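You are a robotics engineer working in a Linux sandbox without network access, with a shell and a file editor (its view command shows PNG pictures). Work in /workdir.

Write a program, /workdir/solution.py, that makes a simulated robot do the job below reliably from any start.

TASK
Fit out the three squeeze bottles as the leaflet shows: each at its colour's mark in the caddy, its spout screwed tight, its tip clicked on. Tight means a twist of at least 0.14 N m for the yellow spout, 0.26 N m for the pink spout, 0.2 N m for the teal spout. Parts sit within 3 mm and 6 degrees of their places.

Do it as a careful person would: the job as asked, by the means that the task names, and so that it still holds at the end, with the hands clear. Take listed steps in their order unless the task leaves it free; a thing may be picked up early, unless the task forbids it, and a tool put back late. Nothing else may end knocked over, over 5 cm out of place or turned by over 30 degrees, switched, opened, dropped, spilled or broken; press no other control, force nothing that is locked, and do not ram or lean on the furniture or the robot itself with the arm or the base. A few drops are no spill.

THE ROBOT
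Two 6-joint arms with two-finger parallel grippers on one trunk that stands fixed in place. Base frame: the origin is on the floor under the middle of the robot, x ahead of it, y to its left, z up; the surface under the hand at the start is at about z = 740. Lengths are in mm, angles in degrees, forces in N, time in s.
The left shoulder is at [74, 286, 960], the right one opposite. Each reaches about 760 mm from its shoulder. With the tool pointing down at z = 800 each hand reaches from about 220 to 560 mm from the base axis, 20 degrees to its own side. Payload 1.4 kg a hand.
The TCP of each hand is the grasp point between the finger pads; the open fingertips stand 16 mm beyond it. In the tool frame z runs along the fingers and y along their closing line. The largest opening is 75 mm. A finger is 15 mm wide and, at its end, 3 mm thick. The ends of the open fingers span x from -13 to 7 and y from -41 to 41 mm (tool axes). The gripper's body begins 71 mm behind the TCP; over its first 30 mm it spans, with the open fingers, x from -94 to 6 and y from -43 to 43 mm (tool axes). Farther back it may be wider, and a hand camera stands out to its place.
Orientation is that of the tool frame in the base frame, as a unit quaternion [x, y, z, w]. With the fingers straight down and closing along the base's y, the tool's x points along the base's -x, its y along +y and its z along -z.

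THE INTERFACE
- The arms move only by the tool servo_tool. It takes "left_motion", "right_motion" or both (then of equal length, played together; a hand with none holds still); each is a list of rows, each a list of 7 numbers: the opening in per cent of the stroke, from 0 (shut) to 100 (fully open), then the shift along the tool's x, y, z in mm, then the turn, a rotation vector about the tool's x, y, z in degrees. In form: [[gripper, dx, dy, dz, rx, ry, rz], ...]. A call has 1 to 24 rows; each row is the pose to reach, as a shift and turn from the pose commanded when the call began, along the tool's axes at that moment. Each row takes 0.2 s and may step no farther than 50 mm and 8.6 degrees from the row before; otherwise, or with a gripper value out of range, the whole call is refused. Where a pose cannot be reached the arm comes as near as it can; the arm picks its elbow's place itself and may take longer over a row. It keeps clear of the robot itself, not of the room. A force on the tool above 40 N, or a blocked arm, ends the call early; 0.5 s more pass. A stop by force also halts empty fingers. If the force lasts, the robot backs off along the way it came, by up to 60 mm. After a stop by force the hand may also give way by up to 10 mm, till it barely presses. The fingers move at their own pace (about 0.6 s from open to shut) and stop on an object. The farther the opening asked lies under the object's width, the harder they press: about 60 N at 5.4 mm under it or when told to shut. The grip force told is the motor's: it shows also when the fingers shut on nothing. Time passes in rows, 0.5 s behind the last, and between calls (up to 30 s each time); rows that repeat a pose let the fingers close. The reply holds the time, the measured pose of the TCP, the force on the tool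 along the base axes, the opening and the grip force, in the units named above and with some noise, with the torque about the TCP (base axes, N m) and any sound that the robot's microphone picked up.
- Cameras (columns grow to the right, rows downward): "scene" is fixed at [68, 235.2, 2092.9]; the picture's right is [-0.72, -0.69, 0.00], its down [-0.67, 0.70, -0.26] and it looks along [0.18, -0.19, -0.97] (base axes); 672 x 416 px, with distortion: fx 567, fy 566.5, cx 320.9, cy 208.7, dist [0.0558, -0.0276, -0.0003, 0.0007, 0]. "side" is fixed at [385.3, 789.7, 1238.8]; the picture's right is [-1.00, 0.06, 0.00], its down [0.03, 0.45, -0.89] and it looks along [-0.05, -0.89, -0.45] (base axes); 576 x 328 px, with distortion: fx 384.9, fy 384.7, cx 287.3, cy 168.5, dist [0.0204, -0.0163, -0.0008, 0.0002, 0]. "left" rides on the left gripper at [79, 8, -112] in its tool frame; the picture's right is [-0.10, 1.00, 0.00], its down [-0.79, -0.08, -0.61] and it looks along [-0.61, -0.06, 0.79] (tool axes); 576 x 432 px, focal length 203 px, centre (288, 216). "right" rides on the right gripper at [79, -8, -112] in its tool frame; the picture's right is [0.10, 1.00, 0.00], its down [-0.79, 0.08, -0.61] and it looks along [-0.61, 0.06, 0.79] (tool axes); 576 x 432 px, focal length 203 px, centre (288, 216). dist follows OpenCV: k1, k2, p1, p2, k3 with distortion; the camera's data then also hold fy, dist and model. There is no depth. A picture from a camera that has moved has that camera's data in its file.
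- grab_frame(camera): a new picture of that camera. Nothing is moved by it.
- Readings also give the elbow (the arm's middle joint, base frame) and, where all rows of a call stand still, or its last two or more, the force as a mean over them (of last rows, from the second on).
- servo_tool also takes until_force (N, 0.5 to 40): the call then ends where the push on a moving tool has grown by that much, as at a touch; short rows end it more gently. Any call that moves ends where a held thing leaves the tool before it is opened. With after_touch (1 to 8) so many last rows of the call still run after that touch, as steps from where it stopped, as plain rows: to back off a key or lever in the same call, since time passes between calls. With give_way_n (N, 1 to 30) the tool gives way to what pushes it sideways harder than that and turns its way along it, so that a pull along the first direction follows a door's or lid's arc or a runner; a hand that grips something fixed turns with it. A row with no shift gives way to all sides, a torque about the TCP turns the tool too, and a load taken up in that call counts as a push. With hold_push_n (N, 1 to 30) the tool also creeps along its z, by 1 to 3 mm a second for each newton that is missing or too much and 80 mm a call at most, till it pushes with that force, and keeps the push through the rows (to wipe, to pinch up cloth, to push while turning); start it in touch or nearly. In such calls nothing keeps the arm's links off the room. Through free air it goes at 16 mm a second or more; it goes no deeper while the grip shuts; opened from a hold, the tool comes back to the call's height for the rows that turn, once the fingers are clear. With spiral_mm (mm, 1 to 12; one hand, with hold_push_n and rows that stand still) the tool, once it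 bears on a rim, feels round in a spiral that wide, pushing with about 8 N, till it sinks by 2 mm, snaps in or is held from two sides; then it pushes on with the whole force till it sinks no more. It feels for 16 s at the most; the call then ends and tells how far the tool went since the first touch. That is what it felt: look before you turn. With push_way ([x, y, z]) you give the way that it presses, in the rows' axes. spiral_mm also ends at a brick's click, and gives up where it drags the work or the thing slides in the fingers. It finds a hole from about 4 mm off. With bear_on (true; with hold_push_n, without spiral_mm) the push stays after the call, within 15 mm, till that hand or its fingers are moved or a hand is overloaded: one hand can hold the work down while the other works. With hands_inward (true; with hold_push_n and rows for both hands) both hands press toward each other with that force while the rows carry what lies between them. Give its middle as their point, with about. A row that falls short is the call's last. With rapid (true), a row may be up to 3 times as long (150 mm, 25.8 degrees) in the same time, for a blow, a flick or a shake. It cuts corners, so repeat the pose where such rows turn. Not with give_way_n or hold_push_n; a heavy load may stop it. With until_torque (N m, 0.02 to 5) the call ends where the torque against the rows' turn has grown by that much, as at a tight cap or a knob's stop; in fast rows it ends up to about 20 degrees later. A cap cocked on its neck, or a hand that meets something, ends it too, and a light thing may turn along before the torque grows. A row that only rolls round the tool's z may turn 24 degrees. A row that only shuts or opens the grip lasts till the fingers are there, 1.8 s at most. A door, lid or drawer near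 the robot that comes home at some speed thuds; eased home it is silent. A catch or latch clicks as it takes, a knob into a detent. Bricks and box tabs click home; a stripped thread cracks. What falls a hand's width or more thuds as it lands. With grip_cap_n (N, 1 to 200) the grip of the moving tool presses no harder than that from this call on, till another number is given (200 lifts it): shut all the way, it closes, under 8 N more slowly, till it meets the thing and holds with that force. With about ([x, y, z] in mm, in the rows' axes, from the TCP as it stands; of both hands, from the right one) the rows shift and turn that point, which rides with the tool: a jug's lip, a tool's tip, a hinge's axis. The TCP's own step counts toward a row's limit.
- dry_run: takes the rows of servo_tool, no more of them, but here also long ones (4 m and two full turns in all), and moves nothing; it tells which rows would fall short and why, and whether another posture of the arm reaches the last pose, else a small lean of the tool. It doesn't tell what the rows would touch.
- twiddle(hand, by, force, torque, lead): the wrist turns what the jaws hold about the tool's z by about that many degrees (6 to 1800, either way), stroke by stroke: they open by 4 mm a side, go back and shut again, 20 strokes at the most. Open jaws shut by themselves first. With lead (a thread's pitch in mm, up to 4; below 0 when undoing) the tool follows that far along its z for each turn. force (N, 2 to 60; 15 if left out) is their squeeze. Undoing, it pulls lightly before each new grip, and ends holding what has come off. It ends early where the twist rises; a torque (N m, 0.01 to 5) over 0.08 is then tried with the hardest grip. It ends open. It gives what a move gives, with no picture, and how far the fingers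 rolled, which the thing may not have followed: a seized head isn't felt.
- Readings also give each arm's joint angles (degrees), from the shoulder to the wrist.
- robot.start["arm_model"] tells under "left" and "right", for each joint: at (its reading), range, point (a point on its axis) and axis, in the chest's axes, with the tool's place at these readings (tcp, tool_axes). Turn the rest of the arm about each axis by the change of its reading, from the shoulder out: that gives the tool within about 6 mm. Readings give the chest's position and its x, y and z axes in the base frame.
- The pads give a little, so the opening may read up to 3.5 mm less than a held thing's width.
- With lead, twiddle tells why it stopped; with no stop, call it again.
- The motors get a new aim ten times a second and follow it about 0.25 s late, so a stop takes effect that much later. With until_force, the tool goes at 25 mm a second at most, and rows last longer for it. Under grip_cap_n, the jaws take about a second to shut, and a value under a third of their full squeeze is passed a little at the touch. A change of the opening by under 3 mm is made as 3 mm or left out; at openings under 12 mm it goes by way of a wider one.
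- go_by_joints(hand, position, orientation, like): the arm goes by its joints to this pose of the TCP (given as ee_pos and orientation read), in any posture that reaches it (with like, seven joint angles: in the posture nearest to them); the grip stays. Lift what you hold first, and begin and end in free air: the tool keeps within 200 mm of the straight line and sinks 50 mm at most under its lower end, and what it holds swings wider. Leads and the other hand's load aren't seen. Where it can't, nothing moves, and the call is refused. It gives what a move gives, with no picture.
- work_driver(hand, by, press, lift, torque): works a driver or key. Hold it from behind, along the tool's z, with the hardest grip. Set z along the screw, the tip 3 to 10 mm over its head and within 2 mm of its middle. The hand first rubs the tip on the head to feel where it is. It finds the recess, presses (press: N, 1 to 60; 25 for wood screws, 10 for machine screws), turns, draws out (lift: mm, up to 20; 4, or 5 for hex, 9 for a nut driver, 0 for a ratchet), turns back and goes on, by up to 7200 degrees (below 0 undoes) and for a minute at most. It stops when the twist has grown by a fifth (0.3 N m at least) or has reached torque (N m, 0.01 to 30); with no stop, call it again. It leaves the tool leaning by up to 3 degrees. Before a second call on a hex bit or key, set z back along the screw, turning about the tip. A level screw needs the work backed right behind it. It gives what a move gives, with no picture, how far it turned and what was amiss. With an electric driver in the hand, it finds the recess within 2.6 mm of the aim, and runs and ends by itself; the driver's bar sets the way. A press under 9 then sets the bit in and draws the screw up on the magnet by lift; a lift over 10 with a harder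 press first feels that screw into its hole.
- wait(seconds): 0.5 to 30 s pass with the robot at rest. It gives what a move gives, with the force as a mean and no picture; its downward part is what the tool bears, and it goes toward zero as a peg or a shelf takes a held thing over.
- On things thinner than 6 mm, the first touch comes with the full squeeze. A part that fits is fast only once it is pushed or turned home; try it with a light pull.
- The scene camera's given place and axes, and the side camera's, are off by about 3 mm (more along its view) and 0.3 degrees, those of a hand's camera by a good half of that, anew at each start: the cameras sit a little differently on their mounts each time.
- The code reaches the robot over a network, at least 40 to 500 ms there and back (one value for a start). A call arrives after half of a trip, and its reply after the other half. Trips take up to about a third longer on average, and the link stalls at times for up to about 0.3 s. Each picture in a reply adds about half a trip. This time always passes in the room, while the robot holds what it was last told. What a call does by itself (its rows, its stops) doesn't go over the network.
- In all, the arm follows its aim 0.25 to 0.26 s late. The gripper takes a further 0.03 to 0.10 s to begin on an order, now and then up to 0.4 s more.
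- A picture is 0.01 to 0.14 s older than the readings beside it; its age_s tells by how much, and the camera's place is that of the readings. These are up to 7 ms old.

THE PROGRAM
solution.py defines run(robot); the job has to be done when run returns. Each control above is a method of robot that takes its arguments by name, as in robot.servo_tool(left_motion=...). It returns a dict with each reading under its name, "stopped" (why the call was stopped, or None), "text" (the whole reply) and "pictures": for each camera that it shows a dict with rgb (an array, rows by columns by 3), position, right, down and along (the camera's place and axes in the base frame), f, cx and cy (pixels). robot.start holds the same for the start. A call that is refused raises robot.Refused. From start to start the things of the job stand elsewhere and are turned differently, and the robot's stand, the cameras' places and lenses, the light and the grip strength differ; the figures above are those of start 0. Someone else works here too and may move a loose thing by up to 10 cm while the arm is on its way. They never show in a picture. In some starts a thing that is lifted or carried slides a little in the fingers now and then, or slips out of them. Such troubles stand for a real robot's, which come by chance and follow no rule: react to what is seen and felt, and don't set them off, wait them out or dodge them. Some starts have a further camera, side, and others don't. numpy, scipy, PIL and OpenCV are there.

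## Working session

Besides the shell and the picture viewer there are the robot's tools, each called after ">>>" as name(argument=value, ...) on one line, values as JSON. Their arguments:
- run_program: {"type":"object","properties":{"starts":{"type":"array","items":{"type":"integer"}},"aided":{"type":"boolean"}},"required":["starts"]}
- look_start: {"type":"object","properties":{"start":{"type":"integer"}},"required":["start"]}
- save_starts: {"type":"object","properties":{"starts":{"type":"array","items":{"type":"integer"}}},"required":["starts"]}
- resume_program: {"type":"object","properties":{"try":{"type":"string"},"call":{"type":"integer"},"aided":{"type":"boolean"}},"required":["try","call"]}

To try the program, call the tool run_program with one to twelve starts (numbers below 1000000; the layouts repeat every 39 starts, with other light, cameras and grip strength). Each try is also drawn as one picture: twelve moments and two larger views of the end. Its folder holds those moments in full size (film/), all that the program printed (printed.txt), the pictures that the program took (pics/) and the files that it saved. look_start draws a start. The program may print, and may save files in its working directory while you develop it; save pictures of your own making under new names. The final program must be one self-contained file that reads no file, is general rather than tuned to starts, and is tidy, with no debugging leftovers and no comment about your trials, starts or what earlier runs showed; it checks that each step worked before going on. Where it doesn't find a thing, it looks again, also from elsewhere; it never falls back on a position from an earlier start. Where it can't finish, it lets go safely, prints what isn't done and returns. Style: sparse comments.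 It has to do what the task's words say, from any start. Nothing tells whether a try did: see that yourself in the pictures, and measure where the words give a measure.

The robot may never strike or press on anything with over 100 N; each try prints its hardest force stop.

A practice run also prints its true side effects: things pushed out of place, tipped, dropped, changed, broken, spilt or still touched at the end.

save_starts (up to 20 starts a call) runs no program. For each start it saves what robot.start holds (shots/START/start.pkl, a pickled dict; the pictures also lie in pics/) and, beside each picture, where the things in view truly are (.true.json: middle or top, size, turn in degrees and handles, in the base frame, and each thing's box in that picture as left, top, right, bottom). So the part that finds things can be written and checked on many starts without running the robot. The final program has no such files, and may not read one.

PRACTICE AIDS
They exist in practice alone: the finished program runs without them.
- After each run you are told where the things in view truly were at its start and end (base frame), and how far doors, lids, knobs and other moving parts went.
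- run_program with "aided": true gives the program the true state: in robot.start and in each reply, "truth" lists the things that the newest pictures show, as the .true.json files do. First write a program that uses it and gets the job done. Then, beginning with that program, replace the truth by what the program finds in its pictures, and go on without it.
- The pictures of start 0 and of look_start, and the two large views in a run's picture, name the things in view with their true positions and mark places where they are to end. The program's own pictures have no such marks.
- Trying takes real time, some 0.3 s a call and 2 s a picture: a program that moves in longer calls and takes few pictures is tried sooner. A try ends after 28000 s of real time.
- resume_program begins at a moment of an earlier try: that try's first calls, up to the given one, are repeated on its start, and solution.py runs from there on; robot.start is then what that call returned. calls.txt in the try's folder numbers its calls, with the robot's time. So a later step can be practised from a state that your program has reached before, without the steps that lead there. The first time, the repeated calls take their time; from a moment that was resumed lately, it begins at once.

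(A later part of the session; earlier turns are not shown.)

View /workdir/v1.png

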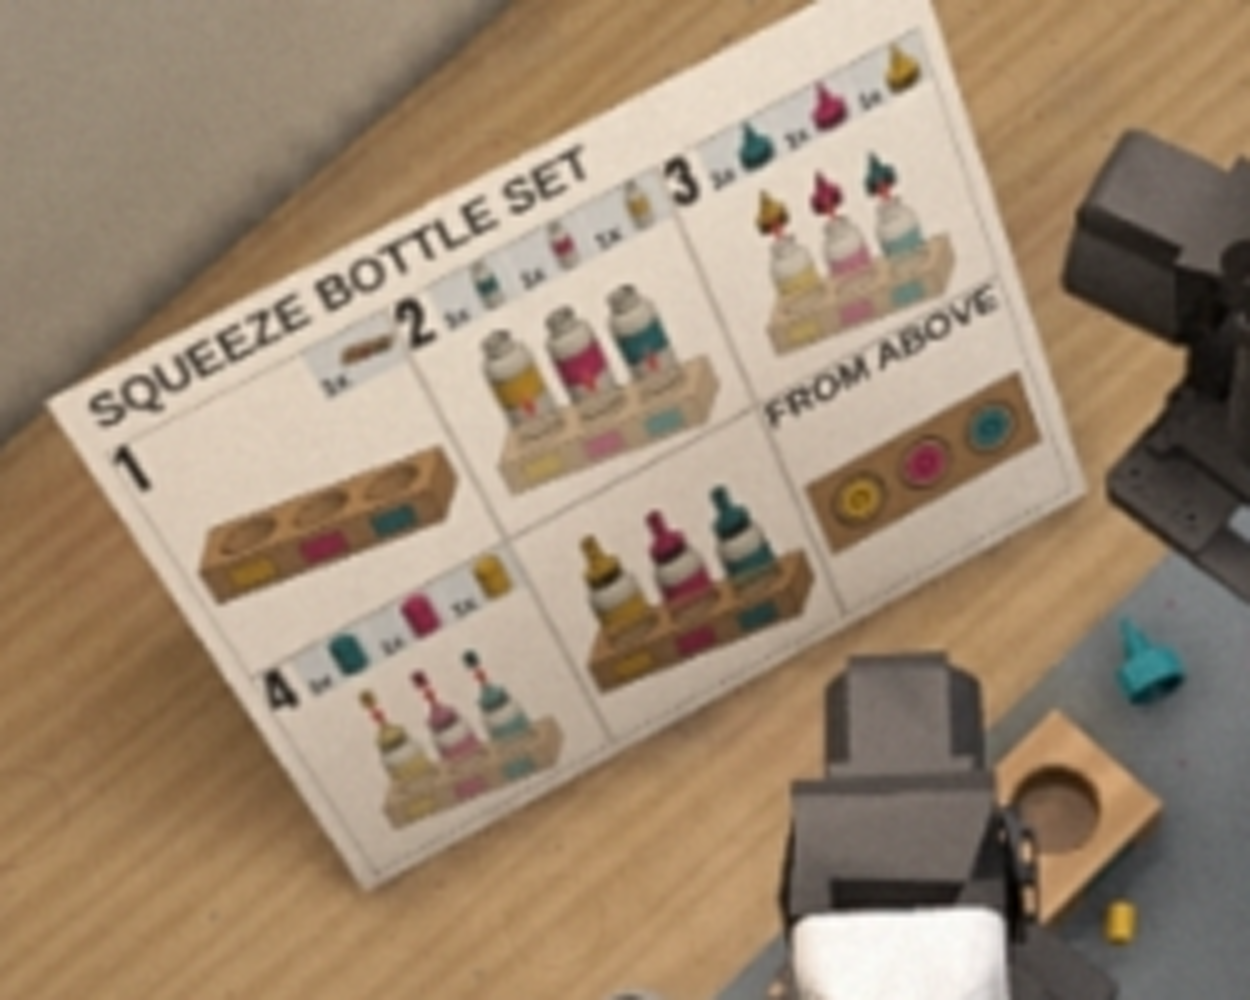

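View /workdir/v2.png

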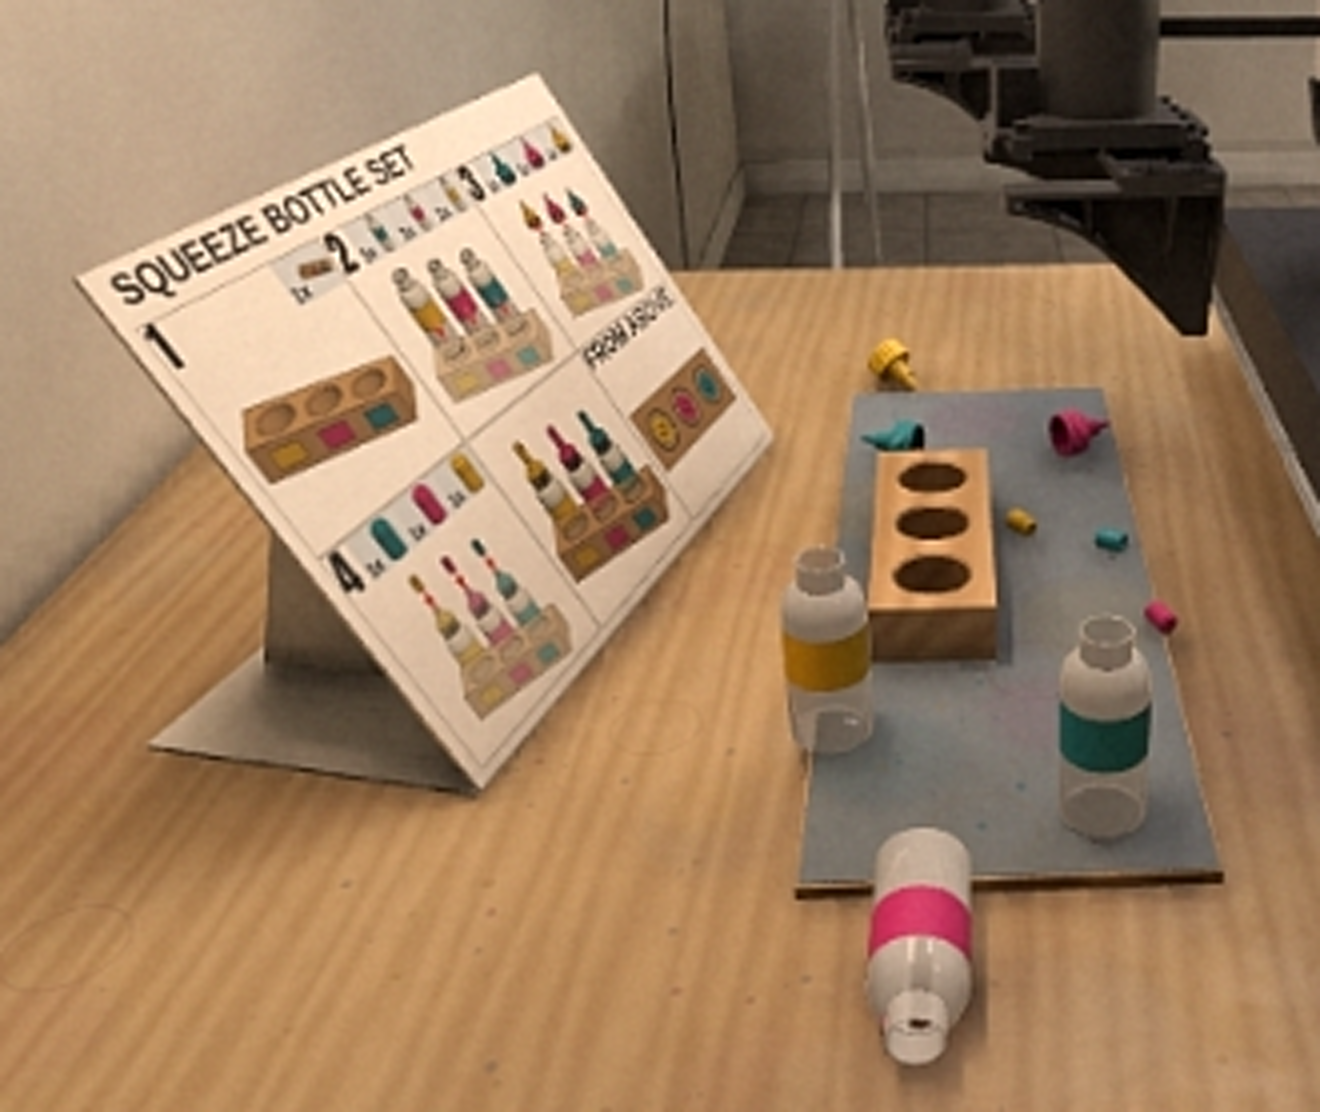

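View /workdir/v3.png

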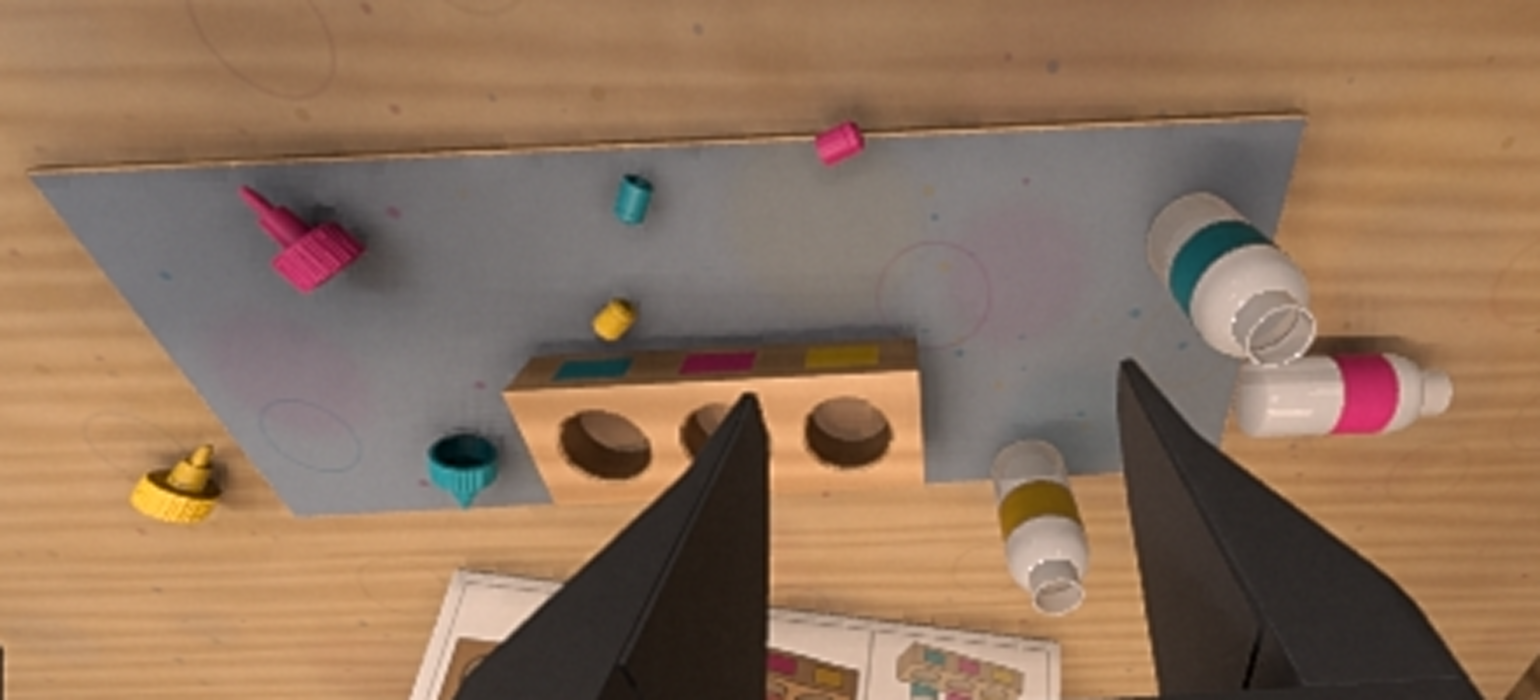

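```bash
cd /workdir; cat > tab.py <<'E'
import json,glob,pickle
for s in range(40):
    th={}
    for f in glob.glob(f'shots/{s}/pics/*.true.json'):
        for t in json.load(open(f))['things']: th[t['name']]=t
    d=pickle.load(open(f'shots/{s}/start.pkl','rb'))
    def f(n):
        t=th.get(n)
        if not t: return 'NONE'
        return '%4d %4d %3d y%4d t%3d'%(*t['centre'],t['yaw'],t['tilt'])
    print(s,'side' if 'side' in d['pictures'] else '','caddy',f('bottle caddy'),th['bottle caddy']['size'],'board',f('bottle board'),th['bottle board']['size'],'leaf',f('bottle leaflet'), 'chest',d['chest position'], [n for n in th if not any(k in n for k in ['bottle','spout','tip'])])
    for k in ['squeeze bottle','spout','tip']:
        print('    ',k[:5].ljust(5),' | '.join(f(c+' '+k) for c in ['yellow','pink','teal']), th['pink '+k]['size'])
E
python3 tab.py
```

```text
0 side caddy  400  -40 767 y -90 t  0 [200.0, 72.0, 36.0] board  365  -40 744 y -90 t  0 [560.0, 200.0, 9.0] leaf  666  -72 873 y-105 t  0 chest [0.2, -0.0, 960.1] []
     squee  454  122 801 y-151 t  0 |  406  293 761 y 179 t 90 |  318  195 801 y -54 t  0 [43.0, 43.0, 105.0]
     spout  427 -355 752 y-172 t118 |  291 -210 765 y -63 t 90 |  431 -196 765 y  67 t 90 [32.0, 32.0, 42.0]
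     tip    343  -88 755 y  38 t 90 |  267   32 755 y  21 t 90 |  287  -63 755 y  59 t 90 [13.0, 13.0, 19.0]
1 side caddy  511   56 767 y  70 t  0 [200.0, 72.0, 36.0] board  415   60 744 y -90 t  0 [560.0, 200.0, 9.0] leaf  737   55 873 y -87 t  0 chest [-0.0, -0.1, 960.0] []
     squee  474  229 801 y-117 t  0 |  572  355 762 y -84 t 90 |  353  293 801 y-141 t  0 [43.0, 43.0, 105.0]
     spout  460 -190 765 y -14 t 90 |  336 -163 765 y  12 t 90 |  448 -119 765 y  11 t 90 [32.0, 32.0, 42.0]
     tip    420  -18 755 y  12 t 90 |  420  148 755 y -22 t 90 |  305   98 746 y-175 t 88 [13.0, 13.0, 19.0]
2 side caddy  500   60 767 y -90 t  0 [200.0, 72.0, 36.0] board  465   60 744 y -90 t  0 [560.0, 200.0, 9.0] leaf NONE chest [0.2, -0.1, 960.0] []
     squee  456  230 801 y-117 t  0 |  543  309 801 y 134 t  0 |  302  309 761 y  91 t 90 [43.0, 43.0, 105.0]
     spout  458 -187 765 y-141 t 90 |  401 -108 765 y 103 t 90 |  549 -115 765 y 108 t 90 [32.0, 32.0, 42.0]
     tip    405  -10 758 y -90 t  0 |  405  184 755 y  32 t 90 |  421   45 755 y -58 t 90 [13.0, 13.0, 19.0]
3 side caddy  520   58 767 y 127 t  0 [200.0, 72.0, 36.0] board  465   60 744 y -90 t  0 [560.0, 200.0, 9.0] leaf NONE chest [0.1, -0.1, 959.9] []
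     squee  542  209 801 y  84 t  0 |  619  317 784 y -18 t 57 |  452  226 801 y  85 t  0 [43.0, 43.0, 105.0]
     spout  487 -194 765 y -30 t 90 |  347 -191 752 y  52 t118 |  530 -105 765 y  -3 t 90 [32.0, 32.0, 42.0]
     tip    336   15 746 y-137 t 88 |  401  159 755 y  -6 t 90 |  357  114 750 y-153 t127 [13.0, 13.0, 19.0]
4 side caddy  443  -59 767 y  99 t  0 [200.0, 72.0, 36.0] board  364 -100 744 y -91 t  0 [560.0, 200.0, 9.0] leaf  663  -62 873 y -78 t  0 chest [0.0, 0.1, 960.0] []
     squee  413  108 801 y-112 t  0 |  441  170 801 y-180 t  0 |  347  238 761 y  -2 t 90 [43.0, 43.0, 105.0]
     spout  440 -374 765 y  59 t 90 |  243 -321 752 y   5 t118 |  453 -258 765 y  33 t 90 [32.0, 32.0, 42.0]
     tip    350 -150 755 y  21 t 88 |  254  -26 746 y   3 t 90 |  313 -122 755 y -66 t 90 [13.0, 13.0, 19.0]
5 side caddy  451  -12 767 y -86 t  0 [200.0, 72.0, 36.0] board  415  -40 744 y -90 t  0 [560.0, 200.0, 9.0] leaf NONE chest [0.2, -0.0, 959.9] []
     squee  390  134 801 y  45 t  0 |  433  297 761 y 180 t 90 |  321  304 761 y-178 t 90 [43.0, 43.0, 105.0]
     spout  427 -284 765 y 114 t 90 |  319 -200 765 y   7 t 90 |  435 -198 765 y  35 t 90 [32.0, 32.0, 42.0]
     tip    324 -110 755 y 101 t 88 |  304   10 746 y  59 t 90 |  372  -70 755 y  -5 t 90 [13.0, 13.0, 19.0]
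6 side caddy  457  125 767 y 116 t  0 [200.0, 72.0, 36.0] board  363  103 744 y -91 t  0 [560.0, 200.0, 9.0] leaf  684   57 873 y -80 t  0 chest [0.1, -0.2, 960.1] []
     squee  410  267 801 y -91 t  0 |  385  336 801 y-144 t  0 |  310  287 801 y  87 t  0 [43.0, 43.0, 105.0]
     spout  345 -228 752 y  43 t118 |  282  -57 765 y-147 t 90 |  347  -13 765 y 149 t 90 [32.0, 32.0, 42.0]
     tip    287   49 755 y-168 t 90 |  244  219 746 y 179 t 90 |  318   65 755 y -28 t 90 [13.0, 13.0, 19.0]
7 side caddy  390   85 767 y -95 t  0 [200.0, 72.0, 36.0] board  356   88 744 y -95 t  0 [560.0, 200.0, 9.0] leaf NONE chest [0.0, -0.1, 960.1] []
     squee  437  242 801 y 164 t  0 |  474  341 801 y  69 t  0 |  290  303 801 y -15 t  0 [43.0, 43.0, 105.0]
     spout  319 -194 756 y 141 t 90 |  256  -97 765 y  39 t 90 |  441  -58 765 y  20 t 90 [32.0, 32.0, 42.0]
     tip    306   58 755 y  75 t 90 |  248  151 749 y-154 t180 |  270  126 755 y  31 t 90 [13.0, 13.0, 19.0]
8 side caddy  468  -70 767 y -76 t  0 [200.0, 72.0, 36.0] board  415  -40 744 y -90 t  0 [560.0, 200.0, 9.0] leaf NONE chest [-0.0, 0.0, 959.9] []
     squee  485  142 801 y-114 t  0 |  576  237 778 y 120 t 67 |  409  202 801 y  34 t  0 [43.0, 43.0, 105.0]
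     spout  501 -308 765 y 144 t 90 |  353 -231 765 y  16 t 90 |  468 -226 765 y 119 t 90 [32.0, 32.0, 42.0]
     tip    355 -110 758 y -90 t  0 |  386   18 755 y-167 t 90 |  325  -68 755 y -88 t 90 [13.0, 13.0, 19.0]
9 side caddy  488   43 767 y -89 t  0 [200.0, 72.0, 36.0] board  453   42 744 y -89 t  0 [560.0, 200.0, 9.0] leaf  723  150 873 y -85 t  0 chest [0.1, 0.1, 960.0] []
     squee  540  223 801 y  55 t  0 |  489  320 801 y  81 t  0 |  379  261 801 y 104 t  0 [43.0, 43.0, 105.0]
     spout  454 -208 765 y  58 t 90 |  399 -159 765 y   1 t 90 |  469 -109 765 y -64 t 90 [32.0, 32.0, 42.0]
     tip    359  -20 755 y   5 t 90 |  385  152 755 y  46 t 90 |  386   19 755 y  58 t 90 [13.0, 13.0, 19.0]
10 side caddy  435   40 767 y  -3 t  0 [200.0, 72.0, 36.0] board  365   10 744 y -90 t  0 [560.0, 200.0, 9.0] leaf  685  -52 873 y -86 t  0 chest [-0.1, -0.0, 960.0] []
     squee  404  159 801 y 151 t  0 |  419  264 801 y -41 t  0 |  344  253 801 y-149 t  0 [43.0, 43.0, 105.0]
     spout  372 -233 765 y 165 t 90 |  289 -150 765 y  12 t 90 |  445  -96 765 y -83 t 90 [32.0, 32.0, 42.0]
     tip    249   -6 746 y 157 t 88 |  299   92 755 y  30 t 90 |  304   61 755 y   8 t 90 [13.0, 13.0, 19.0]
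11 side caddy  400  -40 767 y -90 t  0 [200.0, 72.0, 36.0] board  365  -40 744 y -90 t  0 [560.0, 200.0, 9.0] leaf  681   15 873 y-101 t  0 chest [0.0, 0.2, 960.0] []
     squee  370  104 801 y -89 t  0 |  397  175 801 y  79 t  0 |  305  195 801 y 127 t  0 [43.0, 43.0, 105.0]
     spout  354 -351 752 y-123 t118 |  316 -265 765 y -16 t 90 |  468 -216 756 y 119 t 90 [32.0, 32.0, 42.0]
     tip    274 -105 755 y -73 t 88 |  306   86 755 y  36 t 88 |  309   -4 755 y -40 t 90 [13.0, 13.0, 19.0]
12 side caddy  500  -40 767 y -90 t  0 [200.0, 72.0, 36.0] board  465  -40 744 y -90 t  0 [560.0, 200.0, 9.0] leaf NONE chest [0.2, 0.0, 959.9] []
     squee  535  123 801 y  78 t  0 |  505  298 761 y 179 t 90 |  301  147 761 y  93 t 90 [43.0, 43.0, 105.0]
     spout  507 -353 752 y 116 t118 |  387 -274 765 y  94 t 90 |  543 -219 765 y  34 t 90 [32.0, 32.0, 42.0]
     tip    433  -78 755 y  64 t 90 |  374  -24 755 y  36 t 90 |  375  -57 755 y  94 t 90 [13.0, 13.0, 19.0]
13 side caddy  408  -10 767 y -72 t  0 [200.0, 72.0, 36.0] board  360   -7 744 y -88 t  0 [560.0, 200.0, 9.0] leaf  669   28 873 y-110 t  0 chest [-0.1, 0.1, 960.0] []
     squee  510  139 761 y -90 t 90 |  336  192 801 y 120 t  0 |  265  180 801 y  99 t  0 [43.0, 43.0, 105.0]
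     spout  359 -354 752 y  92 t118 |  310 -222 765 y  93 t 90 |  393 -194 765 y 122 t 90 [32.0, 32.0, 42.0]
     tip    311  -78 755 y -55 t 90 |  291   85 755 y 137 t 90 |  267  -25 755 y -64 t 90 [13.0, 13.0, 19.0]
14 side caddy  439   70 767 y -88 t  0 [200.0, 72.0, 36.0] board  404   69 744 y -88 t  0 [560.0, 200.0, 9.0] leaf  722  -46 873 y -80 t  0 chest [-0.0, -0.0, 960.2] []
     squee  425  227 801 y-143 t  0 |  386  401 761 y-178 t 90 |  326  280 801 y 171 t  0 [43.0, 43.0, 105.0]
     spout  430 -242 752 y -92 t118 |  337  -95 765 y -65 t 90 |  515  -77 755 y -73 t 92 [32.0, 32.0, 42.0]
     tip    368   31 755 y -18 t 88 |  348  115 755 y  23 t 90 |  316   63 755 y  84 t 90 [13.0, 13.0, 19.0]
15 side caddy  422   51 767 y -89 t  0 [200.0, 72.0, 36.0] board  365   60 744 y -90 t  0 [560.0, 200.0, 9.0] leaf NONE chest [0.0, -0.1, 960.1] []
     squee  455  209 801 y-138 t  0 |  442  334 801 y 103 t  0 |  267  259 801 y  24 t  0 [43.0, 43.0, 105.0]
     spout  350 -256 752 y 134 t118 |  304  -70 765 y  63 t 90 |  425 -153 765 y  11 t 90 [32.0, 32.0, 42.0]
     tip    256  -17 750 y-156 t 56 |  342  161 755 y -59 t 88 |  274   36 755 y  -3 t 90 [13.0, 13.0, 19.0]
16 side caddy  473  -15 767 y 132 t  0 [200.0, 72.0, 36.0] board  416    6 744 y -92 t  0 [560.0, 200.0, 9.0] leaf  725   40 873 y -91 t  0 chest [0.0, -0.1, 960.1] []
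     squee  497  147 801 y-174 t  0 |  521  238 801 y -52 t  0 |  332  201 801 y  18 t  0 [43.0, 43.0, 105.0]
     spout  485 -259 765 y 166 t 90 |  400 -201 765 y-111 t 90 |  472 -157 765 y  62 t 90 [32.0, 32.0, 42.0]
     tip    354  -62 758 y -92 t  0 |  302   60 749 y 151 t180 |  319  -43 755 y  56 t 90 [13.0, 13.0, 19.0]
17 side caddy  397  112 767 y -89 t  0 [200.0, 72.0, 36.0] board  362  111 744 y -89 t  0 [560.0, 200.0, 9.0] leaf  683   75 873 y -83 t  0 chest [0.1, 0.1, 959.7] []
     squee  406  266 801 y -32 t  0 |  433  356 801 y-156 t  0 |  313  341 801 y-155 t  0 [43.0, 43.0, 105.0]
     spout  532 -171 752 y 110 t118 |  319   -2 765 y 177 t 90 |  385  -66 765 y 126 t 90 [32.0, 32.0, 42.0]
     tip    303   41 758 y -89 t  0 |  263  138 755 y -65 t 90 |  245   43 749 y-165 t  0 [13.0, 13.0, 19.0]
18 side caddy  500  -40 767 y -90 t  0 [200.0, 72.0, 36.0] board  465  -40 744 y -90 t  0 [560.0, 200.0, 9.0] leaf NONE chest [0.0, 0.1, 960.1] []
     squee  497  148 801 y 160 t  0 |  487  219 801 y-179 t  0 |  412  191 801 y 102 t  0 [43.0, 43.0, 105.0]
     spout  474 -380 752 y-127 t118 |  451 -238 765 y 156 t 90 |  542 -239 765 y 158 t 90 [32.0, 32.0, 42.0]
     tip    343 -129 746 y-134 t 88 |  434   40 755 y-116 t 90 |  432  -15 755 y  24 t 90 [13.0, 13.0, 19.0]
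19 side caddy  450   60 767 y -90 t  0 [200.0, 72.0, 36.0] board  415   60 744 y -90 t  0 [560.0, 200.0, 9.0] leaf  691  -56 873 y -95 t  0 chest [0.0, 0.1, 960.1] []
     squee  597  242 761 y  90 t 90 |  403  403 761 y-178 t 90 |  323  295 801 y 136 t  0 [43.0, 43.0, 105.0]
     spout  401 -226 756 y 169 t 90 |  355 -135 765 y  15 t 90 |  508  -78 765 y  -4 t 90 [32.0, 32.0, 42.0]
     tip    321   20 755 y  14 t 88 |  328  129 755 y -65 t 88 |  352   80 755 y -78 t 90 [13.0, 13.0, 19.0]
20 side caddy  450  -40 767 y -90 t  0 [200.0, 72.0, 36.0] board  415  -40 744 y -90 t  0 [560.0, 200.0, 9.0] leaf  666 -164 873 y -91 t  0 chest [0.0, 0.0, 960.0] []
     squee  498  103 801 y  28 t  0 |  474  178 801 y 104 t  0 |  397  147 801 y  74 t  0 [43.0, 43.0, 105.0]
     spout  446 -359 752 y-152 t118 |  326 -189 765 y 134 t 90 |  462 -173 765 y 180 t 90 [32.0, 32.0, 42.0]
     tip    330  -99 755 y   0 t 90 |  303   -6 746 y  99 t 90 |  353  -19 755 y  30 t 90 [13.0, 13.0, 19.0]
21 side caddy  474  -92 767 y -80 t  0 [200.0, 72.0, 36.0] board  408  -72 744 y -91 t  0 [560.0, 200.0, 9.0] leaf NONE chest [-0.0, 0.1, 960.1] []
     squee  576   83 761 y  89 t 90 |  474  183 801 y -37 t  0 |  358  179 801 y  16 t  0 [43.0, 43.0, 105.0]
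     spout  479 -354 765 y-164 t 90 |  338 -224 765 y -76 t 90 |  415 -257 765 y  33 t 90 [32.0, 32.0, 42.0]
     tip    347 -142 758 y -91 t  0 |  296  -31 746 y 167 t 88 |  387  -69 755 y  17 t 90 [13.0, 13.0, 19.0]
22 side caddy  397   53 767 y -90 t  0 [200.0, 72.0, 36.0] board  362   54 744 y -90 t  0 [560.0, 200.0, 9.0] leaf  676   32 873 y -75 t  0 chest [-0.2, -0.0, 960.1] []
     squee  408  218 801 y -90 t  0 |  518  298 761 y -83 t 90 |  362  294 801 y -63 t  0 [43.0, 43.0, 105.0]
     spout  474 -235 752 y  99 t118 |  298 -103 765 y  23 t 90 |  449 -119 765 y -83 t 90 [32.0, 32.0, 42.0]
     tip    288    4 755 y -57 t 88 |  273   82 755 y  13 t 88 |  339   48 755 y  -4 t 88 [13.0, 13.0, 19.0]
23 side caddy  450   60 767 y -90 t  0 [200.0, 72.0, 36.0] board  415   60 744 y -90 t  0 [560.0, 200.0, 9.0] leaf  710  148 873 y -97 t  0 chest [-0.0, 0.1, 960.1] []
     squee  513  229 801 y 177 t  0 |  574  294 761 y -94 t 90 |  347  325 801 y  23 t  0 [43.0, 43.0, 105.0]
     spout  440 -185 765 y -84 t 90 |  373 -155 765 y 107 t 90 |  555 -127 751 y  16 t118 [32.0, 32.0, 42.0]
     tip    355  -10 758 y -90 t  0 |  376  182 755 y -73 t 90 |  387   31 755 y  17 t 90 [13.0, 13.0, 19.0]
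24 side caddy  476   18 767 y  71 t  0 [200.0, 72.0, 36.0] board  415   60 744 y -90 t  0 [560.0, 200.0, 9.0] leaf  722  146 873 y -77 t  0 chest [-0.2, -0.3, 960.1] []
     squee  460  225 801 y -90 t  0 |  460  305 801 y -90 t  0 |  393  337 801 y 139 t  0 [43.0, 43.0, 105.0]
     spout  558 -151 752 y 142 t118 |  352 -135 765 y-175 t 90 |  507 -141 765 y-124 t 90 [32.0, 32.0, 42.0]
     tip    355  -10 758 y -90 t  0 |  347  177 755 y  -2 t 90 |  340   30 755 y 164 t 90 [13.0, 13.0, 19.0]
25 side caddy  432    5 767 y  -5 t  0 [200.0, 72.0, 36.0] board  363  -51 744 y -91 t  0 [560.0, 200.0, 9.0] leaf  683   35 873 y -87 t  0 chest [0.1, -0.1, 960.1] []
     squee  363   93 801 y -18 t  0 |  415  285 761 y 178 t 90 |  337  201 801 y -15 t  0 [43.0, 43.0, 105.0]
     spout  355 -305 765 y  42 t 90 |  305 -211 765 y -38 t 90 |  460 -211 765 y -75 t 90 [32.0, 32.0, 42.0]
     tip    302 -120 758 y -91 t  0 |  280   41 755 y -64 t 90 |  294  -85 755 y -38 t 90 [13.0, 13.0, 19.0]
26 side caddy  491  -27 767 y  -4 t  0 [200.0, 72.0, 36.0] board  458  -37 744 y -92 t  0 [560.0, 200.0, 9.0] leaf NONE chest [-0.2, -0.2, 959.9] []
     squee  527  111 801 y -82 t  0 |  450  197 801 y  78 t  0 |  367  148 801 y-136 t  0 [43.0, 43.0, 105.0]
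     spout  454 -300 765 y 105 t 90 |  389 -186 765 y -67 t 90 |  473 -208 765 y-129 t 90 [32.0, 32.0, 42.0]
     tip    421 -115 755 y  32 t 90 |  408   63 755 y  62 t 90 |  298  -89 746 y-177 t 90 [13.0, 13.0, 19.0]
27 side caddy  401   62 767 y -91 t  0 [200.0, 72.0, 36.0] board  366   62 744 y -91 t  0 [560.0, 200.0, 9.0] leaf  618  -29 873 y -91 t  0 chest [-0.0, -0.0, 960.0] []
     squee  438  211 801 y  58 t  0 |  410  405 761 y-177 t 90 |  313  278 801 y  19 t  0 [43.0, 43.0, 105.0]
     spout  444 -215 765 y  -5 t 90 |  362 -152 765 y -11 t 90 |  479 -154 752 y  54 t118 [32.0, 32.0, 42.0]
     tip    305   -7 758 y -91 t  0 |  328  154 755 y  64 t 90 |  280   86 755 y  73 t 90 [13.0, 13.0, 19.0]
28 side caddy  400  -90 767 y -90 t  0 [200.0, 72.0, 36.0] board  365  -90 744 y -90 t  0 [560.0, 200.0, 9.0] leaf  645  -85 873 y -77 t  0 chest [-0.2, 0.2, 960.0] []
     squee  430   70 801 y-159 t  0 |  399  172 801 y 113 t  0 |  273  137 801 y 129 t  0 [43.0, 43.0, 105.0]
     spout  478 -353 756 y  67 t 90 |  315 -221 765 y 170 t 90 |  371 -302 765 y  47 t 90 [32.0, 32.0, 42.0]
     tip    305 -160 758 y -90 t  0 |  344   -4 755 y   2 t 90 |  321 -119 755 y -20 t 90 [13.0, 13.0, 19.0]
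29 side caddy  485   14 767 y  62 t  0 [200.0, 72.0, 36.0] board  417    8 744 y -91 t  0 [560.0, 200.0, 9.0] leaf  726  -89 873 y -94 t  0 chest [0.0, -0.1, 959.9] []
     squee  410  161 801 y  -2 t  0 |  518  191 801 y 159 t  0 |  377  348 761 y 178 t 90 [43.0, 43.0, 105.0]
     spout  504 -233 765 y  -1 t 90 |  362 -189 765 y-102 t 90 |  457 -167 765 y   6 t 90 [32.0, 32.0, 42.0]
     tip    371  -31 755 y -62 t 90 |  307  111 746 y  42 t 88 |  348   38 755 y  79 t 90 [13.0, 13.0, 19.0]
30 side caddy  490  -45 767 y -88 t  0 [200.0, 72.0, 36.0] board  455  -46 744 y -88 t  0 [560.0, 200.0, 9.0] leaf NONE chest [0.0, 0.0, 960.3] []
     squee  467  129 801 y 103 t  0 |  415  291 761 y   8 t 90 |  367  141 801 y-124 t  0 [43.0, 43.0, 105.0]
     spout  564 -342 752 y 129 t118 |  370 -259 765 y 134 t 90 |  494 -268 765 y  -3 t 90 [32.0, 32.0, 42.0]
     tip    381  -91 755 y   3 t 90 |  360    2 755 y  41 t 90 |  358  -57 755 y -12 t 90 [13.0, 13.0, 19.0]
31 side caddy  473  151 766 y 108 t  7 [200.0, 72.0, 36.0] board  365  110 744 y -90 t  0 [560.0, 200.0, 9.0] leaf  672   36 873 y -84 t  0 chest [0.2, -0.1, 959.8] []
     squee  408  294 801 y -78 t  0 |  486  443 761 y -20 t 90 |  343  349 801 y-173 t  0 [43.0, 43.0, 105.0]
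     spout  485 -156 755 y-179 t100 |  369 -119 765 y  58 t 90 |  431  -29 765 y -52 t 90 [32.0, 32.0, 42.0]
     tip    275   41 755 y  49 t 88 |  320  210 755 y -22 t 90 |  327  139 755 y  20 t 90 [13.0, 13.0, 19.0]
32 side caddy  395   13 767 y -92 t  0 [200.0, 72.0, 36.0] board  360   15 744 y -92 t  0 [560.0, 200.0, 9.0] leaf  670  -97 873 y-107 t  0 chest [0.1, -0.0, 959.9] []
     squee  420  169 801 y   8 t  0 |  445  264 801 y 172 t  0 |  365  254 801 y 146 t  0 [43.0, 43.0, 105.0]
     spout  380 -316 752 y  69 t118 |  312 -190 765 y-124 t 90 |  412 -227 765 y -11 t 90 [32.0, 32.0, 42.0]
     tip    238   40 746 y  -8 t 90 |  294   56 755 y 126 t 90 |  326  -25 755 y-161 t 90 [13.0, 13.0, 19.0]
33 side caddy  473  158 767 y  96 t  0 [200.0, 72.0, 36.0] board  421  114 744 y -90 t  0 [560.0, 200.0, 9.0] leaf  735  149 873 y-101 t  0 chest [-0.2, -0.1, 959.9] []
     squee  500  296 801 y -93 t  0 |  500  359 801 y 103 t  0 |  259  325 761 y  93 t 90 [43.0, 43.0, 105.0]
     spout  403 -193 752 y -54 t118 |  334  -81 765 y-105 t 90 |  435  -25 765 y -76 t 90 [32.0, 32.0, 42.0]
     tip    360   44 758 y -90 t  0 |  345  211 755 y  35 t 90 |  341   78 755 y  11 t 90 [13.0, 13.0, 19.0]
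34 side caddy  621  -92 766 y -94 t 12 [200.0, 72.0, 36.0] board  513  -96 744 y -92 t  0 [560.0, 200.0, 9.0] leaf NONE chest [-0.1, -0.0, 960.0] []
     squee  522   52 801 y 153 t  0 |  563  132 801 y 143 t  0 |  463  173 801 y -63 t  0 [43.0, 43.0, 105.0]
     spout  523 -360 765 y -62 t 90 |  409 -262 765 y  13 t 90 |  521 -285 765 y  16 t 90 [32.0, 32.0, 42.0]
     tip    430 -121 755 y  58 t 90 |  496  -15 755 y -67 t 88 |  425  -66 755 y -80 t 90 [13.0, 13.0, 19.0]
35 side caddy  450   10 767 y -90 t  0 [200.0, 72.0, 36.0] board  415   10 744 y -90 t  0 [560.0, 200.0, 9.0] leaf  704    0 873 y-102 t  0 chest [0.2, 0.0, 959.9] []
     squee  460  175 801 y -90 t  0 |  441  270 801 y-108 t  0 |  367  266 801 y  23 t  0 [43.0, 43.0, 105.0]
     spout  540 -258 756 y  65 t 90 |  407 -128 765 y  -9 t 90 |  510 -149 765 y-108 t 90 [32.0, 32.0, 42.0]
     tip    355  -60 758 y -90 t  0 |  388   49 755 y 115 t 90 |  332   27 755 y  71 t 90 [13.0, 13.0, 19.0]
36 side caddy  498   -4 767 y-176 t  0 [200.0, 72.0, 36.0] board  465  -40 744 y -90 t  0 [560.0, 200.0, 9.0] leaf NONE chest [-0.0, 0.1, 960.2] []
     squee  523  148 801 y  34 t  0 |  540  227 801 y -88 t  0 |  471  222 801 y  60 t  0 [43.0, 43.0, 105.0]
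     spout  539 -311 765 y -44 t 90 |  387 -151 765 y  44 t 90 |  512 -230 765 y  63 t 90 [32.0, 32.0, 42.0]
     tip    432 -101 755 y  45 t 88 |  449   87 755 y  64 t 88 |  375   -6 755 y -16 t 90 [13.0, 13.0, 19.0]
37 side caddy  523   44 766 y  99 t  9 [200.0, 72.0, 36.0] board  414   36 744 y -91 t  0 [560.0, 200.0, 9.0] leaf NONE chest [-0.0, -0.1, 959.9] []
     squee  513  214 801 y-159 t  0 |  448  291 801 y 119 t  0 |  378  242 801 y -91 t  0 [43.0, 43.0, 105.0]
     spout  488 -328 752 y-140 t118 |  339 -134 765 y-137 t 90 |  419 -184 765 y-168 t 90 [32.0, 32.0, 42.0]
     tip    331  -20 755 y -38 t 90 |  322   86 755 y 119 t 90 |  366    0 755 y   1 t 90 [13.0, 13.0, 19.0]
38 side caddy  485   33 767 y  87 t  0 [200.0, 72.0, 36.0] board  415   10 744 y -90 t  0 [560.0, 200.0, 9.0] leaf NONE chest [-0.2, -0.1, 959.9] []
     squee  460  175 801 y -90 t  0 |  585  214 761 y -87 t 90 |  363  238 801 y  21 t  0 [43.0, 43.0, 105.0]
     spout  506 -267 765 y -15 t 90 |  370 -205 765 y  15 t 90 |  424 -153 765 y  16 t 90 [32.0, 32.0, 42.0]
     tip    306  -69 746 y  94 t 90 |  265   63 746 y  27 t 90 |  327   19 755 y  97 t 90 [13.0, 13.0, 19.0]
39 side caddy  400  -40 767 y -90 t  0 [200.0, 72.0, 36.0] board  365  -40 744 y -90 t  0 [560.0, 200.0, 9.0] leaf  666  -72 873 y-105 t  0 chest [-0.0, -0.0, 960.0] []
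     squee  454  122 801 y-151 t  0 |  406  293 761 y 179 t 90 |  318  195 801 y -54 t  0 [43.0, 43.0, 105.0]
     spout  428 -355 752 y-172 t118 |  291 -210 765 y -63 t 90 |  431 -196 765 y  67 t 90 [32.0, 32.0, 42.0]
     tip    343  -88 755 y  38 t 90 |  267   32 755 y  21 t 90 |  287  -63 755 y  59 t 90 [13.0, 13.0, 19.0]
```

```bash
cd /workdir; cat > mont.py <<'E'
import pickle,cv2,numpy as np,sys
cam=sys.argv[1]; ids=[int(a) for a in sys.argv[3:]]
ims=[]
for s in ids:
    d=pickle.load(open(f'shots/{s}/start.pkl','rb'))
    im=d['pictures'][cam]['rgb'][:,:,::-1].copy()
    if cam in('left','right'): im=im[40:330]
    cv2.putText(im,str(s),(5,20),0,0.7,(0,255,0),2)
    ims.append(im)
h=max(i.shape[0] for i in ims); w=max(i.shape[1] for i in ims)
ims=[cv2.copyMakeBorder(i,0,h-i.shape[0],0,w-i.shape[1],0) for i in ims]
while len(ims)%3: ims.append(ims[0]*0)
cv2.imwrite(sys.argv[2],np.vstack([np.hstack(ims[i:i+3]) for i in range(0,len(ims),3)]))
E
python3 mont.py side v1.png 1 3 4 7 8 10 15 16 25 31 34 36; python3 mont.py right v2.png 1 3 4 7 8 10 15 16 25 31 34 36;  python3 mont.py scene v3.png 1 3 8 10 16 25 31 34 36; python3 -c "
import pickle
for s in range(40):
    d=pickle.load(open(f'shots/{s}/start.pkl','rb'))
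    p=d['pictures']
    print(s,[(c,p[c]['rgb'].shape[:2],round(p[c]['f']),p[c]['position'].round().tolist()) for c in ['scene','side']],p['left']['f'],p['left']['rgb'].shape,p['right']['f'],d['left_ee_pos'],d['right_ee_pos'])
"
```

```text
0 [('scene', (416, 672), 567, [68.0, 235.0, 2093.0]), ('side', (328, 576), 385, [385.0, 790.0, 1239.0])] 203.4 (432, 576, 3) 203.4 [267.8, 56.4, 977.3] [328.3, -216.9, 975.7]
1 [('scene', (416, 672), 444, [580.0, -92.0, 1718.0]), ('side', (328, 576), 445, [9.0, 830.0, 1066.0])] 203.4 (432, 576, 3) 203.4 [314.9, 109.4, 977.4] [307.2, -124.4, 977.5]
2 [('scene', (416, 672), 444, [611.0, -18.0, 1718.0]), ('side', (328, 576), 388, [-52.0, 677.0, 1152.0])] 203.4 (432, 576, 3) 203.4 [313.2, 112.6, 976.5] [301.4, -139.9, 999.8]
3 [('scene', (416, 672), 567, [130.0, 283.0, 1733.0]), ('side', (328, 576), 416, [58.0, -656.0, 1100.0])] 203.4 (432, 576, 3) 203.4 [266.1, 463.9, 1010.0] [307.0, -141.6, 979.3]
4 [('scene', (416, 672), 567, [372.0, -124.0, 1775.0]), ('side', (328, 576), 445, [249.0, -902.0, 1087.0])] 203.4 (432, 576, 3) 203.4 [270.3, 43.5, 977.6] [303.0, -251.8, 1011.0]
5 [('scene', (416, 672), 453, [559.0, 75.0, 1770.0]), ('side', (328, 576), 445, [190.0, -1168.0, 1169.0])] 203.4 (432, 576, 3) 203.4 [267.4, 58.0, 1010.9] [330.0, -263.6, 976.2]
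6 [('scene', (416, 672), 444, [70.0, -54.0, 1694.0]), ('side', (328, 576), 445, [60.0, 774.0, 1194.0])] 203.4 (432, 576, 3) 203.4 [336.7, 206.4, 976.6] [317.8, -94.5, 977.1]
7 [('scene', (416, 672), 567, [-24.0, 70.0, 1746.0]), ('side', (328, 576), 442, [16.0, -701.0, 1084.0])] 203.4 (432, 576, 3) 203.4 [251.1, 476.0, 1013.0] [303.0, -137.0, 975.8]
8 [('scene', (416, 672), 567, [77.0, 165.0, 1756.0]), ('side', (328, 576), 445, [-65.0, -1082.0, 1222.0])] 203.4 (432, 576, 3) 203.4 [293.8, 408.9, 974.7] [338.9, -274.4, 976.6]
9 [('scene', (416, 672), 498, [544.0, 82.0, 1728.0]), ('side', (328, 576), 445, [198.0, 780.0, 1233.0])] 203.4 (432, 576, 3) 203.4 [299.0, 145.5, 975.7] [340.2, -198.3, 976.0]
10 [('scene', (416, 672), 469, [78.0, -28.0, 1737.0]), ('side', (328, 576), 445, [126.0, -1143.0, 1103.0])] 203.4 (432, 576, 3) 203.4 [302.9, 139.5, 1009.2] [338.9, -200.9, 976.9]
11 [('scene', (416, 672), 529, [57.0, -48.0, 1740.0]), ('side', (328, 576), 445, [377.0, 762.0, 1090.0])] 203.4 (432, 576, 3) 203.4 [271.3, 37.0, 976.8] [319.4, -276.6, 975.5]
12 [('scene', (416, 672), 475, [258.0, 196.0, 1790.0]), ('side', (328, 576), 445, [-63.0, -1099.0, 1190.0])] 203.4 (432, 576, 3) 203.4 [291.6, 410.7, 973.7] [356.5, -245.8, 975.7]
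13 [('scene', (416, 672), 513, [561.0, -243.0, 1762.0]), ('side', (328, 576), 438, [497.0, 765.0, 1209.0])] 203.4 (432, 576, 3) 203.4 [270.3, 39.0, 977.6] [296.0, -260.6, 996.3]
14 [('scene', (416, 672), 524, [721.0, 90.0, 1745.0]), ('side', (328, 576), 428, [-79.0, 790.0, 1218.0])] 203.4 (432, 576, 3) 203.4 [252.8, 101.9, 1011.1] [310.1, -118.3, 976.7]
15 [('scene', (416, 672), 567, [96.0, 212.0, 1747.0]), ('side', (328, 576), 367, [507.0, -672.0, 1280.0])] 203.4 (432, 576, 3) 203.4 [266.4, 456.5, 1020.0] [293.4, -158.3, 976.5]
16 [('scene', (416, 672), 542, [595.0, -249.0, 1661.0]), ('side', (328, 576), 445, [162.0, 740.0, 1084.0])] 203.4 (432, 576, 3) 203.4 [319.1, 98.3, 977.5] [297.7, -147.7, 976.5]
17 [('scene', (416, 672), 500, [134.0, 339.0, 1718.0]), ('side', (328, 576), 445, [263.0, -733.0, 1094.0])] 203.4 (432, 576, 3) 203.4 [316.1, 239.2, 974.9] [260.4, -75.1, 976.3]
18 [('scene', (416, 672), 514, [199.0, 251.0, 1750.0]), ('side', (328, 576), 424, [30.0, -764.0, 1118.0])] 203.4 (432, 576, 3) 203.4 [292.8, 409.0, 973.5] [332.1, -298.9, 975.4]
19 [('scene', (416, 672), 429, [560.0, 252.0, 1744.0]), ('side', (328, 576), 436, [-35.0, 815.0, 1120.0])] 203.4 (432, 576, 3) 203.4 [290.5, 166.0, 975.5] [315.9, -105.3, 976.3]
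20 [('scene', (416, 672), 501, [499.0, 69.0, 1814.0]), ('side', (328, 576), 445, [129.0, -843.0, 1148.0])] 203.4 (432, 576, 3) 203.4 [295.7, 411.1, 973.0] [308.7, -245.5, 1024.5]
21 [('scene', (416, 672), 481, [508.0, -256.0, 1718.0]), ('side', (328, 576), 445, [43.0, -820.0, 1087.0])] 203.4 (432, 576, 3) 203.4 [268.4, 52.0, 977.8] [275.0, -283.2, 1026.2]
22 [('scene', (416, 672), 567, [563.0, -77.0, 2080.0]), ('side', (328, 576), 445, [296.0, -776.0, 1155.0])] 203.4 (432, 576, 3) 203.4 [313.0, 110.1, 976.4] [312.0, -113.4, 976.3]
23 [('scene', (416, 672), 452, [575.0, -126.0, 1710.0]), ('side', (328, 576), 445, [41.0, 793.0, 1156.0])] 203.4 (432, 576, 3) 203.4 [315.4, 108.1, 976.1] [302.4, -138.4, 975.6]
24 [('scene', (416, 672), 552, [172.0, 82.0, 1730.0]), ('side', (328, 576), 445, [200.0, -728.0, 1097.0])] 203.4 (432, 576, 3) 203.4 [307.8, 123.2, 977.2] [339.8, -200.1, 976.3]
25 [('scene', (416, 672), 472, [139.0, -29.0, 1762.0]), ('side', (328, 576), 445, [189.0, -816.0, 1106.0])] 203.4 (432, 576, 3) 203.4 [269.1, 51.0, 978.0] [309.3, -244.1, 1009.4]
26 [('scene', (416, 672), 544, [571.0, 173.0, 1816.0]), ('side', (328, 576), 440, [556.0, -844.0, 1185.0])] 203.4 (432, 576, 3) 203.4 [287.0, 419.0, 973.8] [339.1, -200.9, 977.1]
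27 [('scene', (416, 672), 454, [557.0, -72.0, 1736.0]), ('side', (328, 576), 445, [173.0, -718.0, 1097.0])] 203.4 (432, 576, 3) 203.4 [309.3, 122.1, 976.2] [292.3, -159.1, 975.5]
28 [('scene', (416, 672), 567, [581.0, 264.0, 2009.0]), ('side', (328, 576), 445, [165.0, -860.0, 1195.0])] 203.4 (432, 576, 3) 203.4 [273.4, 13.9, 977.7] [284.1, -274.2, 974.9]
29 [('scene', (416, 672), 567, [170.0, 84.0, 1774.0]), ('side', (328, 576), 445, [-26.0, 828.0, 1088.0])] 203.4 (432, 576, 3) 203.4 [315.9, 101.7, 977.1] [327.2, -219.5, 976.4]
30 [('scene', (416, 672), 436, [485.0, 175.0, 1828.0]), ('side', (328, 576), 445, [98.0, -791.0, 1227.0])] 203.4 (432, 576, 3) 203.4 [294.3, 406.2, 973.3] [310.8, -243.8, 1028.3]
31 [('scene', (416, 672), 567, [436.0, 147.0, 2135.0]), ('side', (328, 576), 445, [-77.0, 884.0, 1078.0])] 203.4 (432, 576, 3) 203.4 [362.4, 215.8, 977.0] [315.0, -111.1, 977.3]
32 [('scene', (416, 672), 471, [570.0, 227.0, 1697.0]), ('side', (328, 576), 445, [193.0, 784.0, 1142.0])] 203.4 (432, 576, 3) 203.4 [260.6, 82.7, 1009.5] [338.1, -201.7, 975.9]
33 [('scene', (416, 672), 567, [-20.0, 714.0, 1345.0]), ('side', (328, 576), 445, [297.0, 1273.0, 1101.0])] 203.4 (432, 576, 3) 203.4 [334.0, 212.3, 976.5] [316.7, -103.5, 976.8]
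34 [('scene', (416, 672), 515, [296.0, 323.0, 1746.0]), ('side', (328, 576), 445, [-256.0, -975.0, 1199.0])] 203.4 (432, 576, 3) 203.4 [298.8, 398.7, 974.3] [304.1, -250.6, 976.2]
35 [('scene', (416, 672), 520, [484.0, 328.0, 1706.0]), ('side', (328, 576), 445, [-9.0, 727.0, 1103.0])] 203.4 (432, 576, 3) 203.4 [260.9, 83.8, 1015.1] [341.5, -198.5, 976.3]
36 [('scene', (416, 672), 503, [108.0, 34.0, 1757.0]), ('side', (328, 576), 403, [408.0, -807.0, 1250.0])] 203.4 (432, 576, 3) 203.4 [285.5, 426.6, 975.2] [317.1, -233.7, 976.5]
37 [('scene', (416, 672), 487, [540.0, 289.0, 1726.0]), ('side', (328, 576), 445, [424.0, 830.0, 1129.0])] 203.4 (432, 576, 3) 203.4 [262.6, 78.2, 977.1] [308.0, -137.2, 980.1]
38 [('scene', (416, 672), 567, [162.0, 282.0, 1744.0]), ('side', (328, 576), 445, [373.0, 932.0, 1079.0])] 203.4 (432, 576, 3) 203.4 [280.6, 436.1, 973.7] [336.9, -204.1, 977.0]
39 [('scene', (416, 672), 479, [653.0, 15.0, 1736.0]), ('side', (328, 576), 445, [-9.0, 757.0, 1114.0])] 203.4 (432, 576, 3) 203.4 [271.2, 36.5, 1003.5] [303.7, -250.1, 975.2]
```

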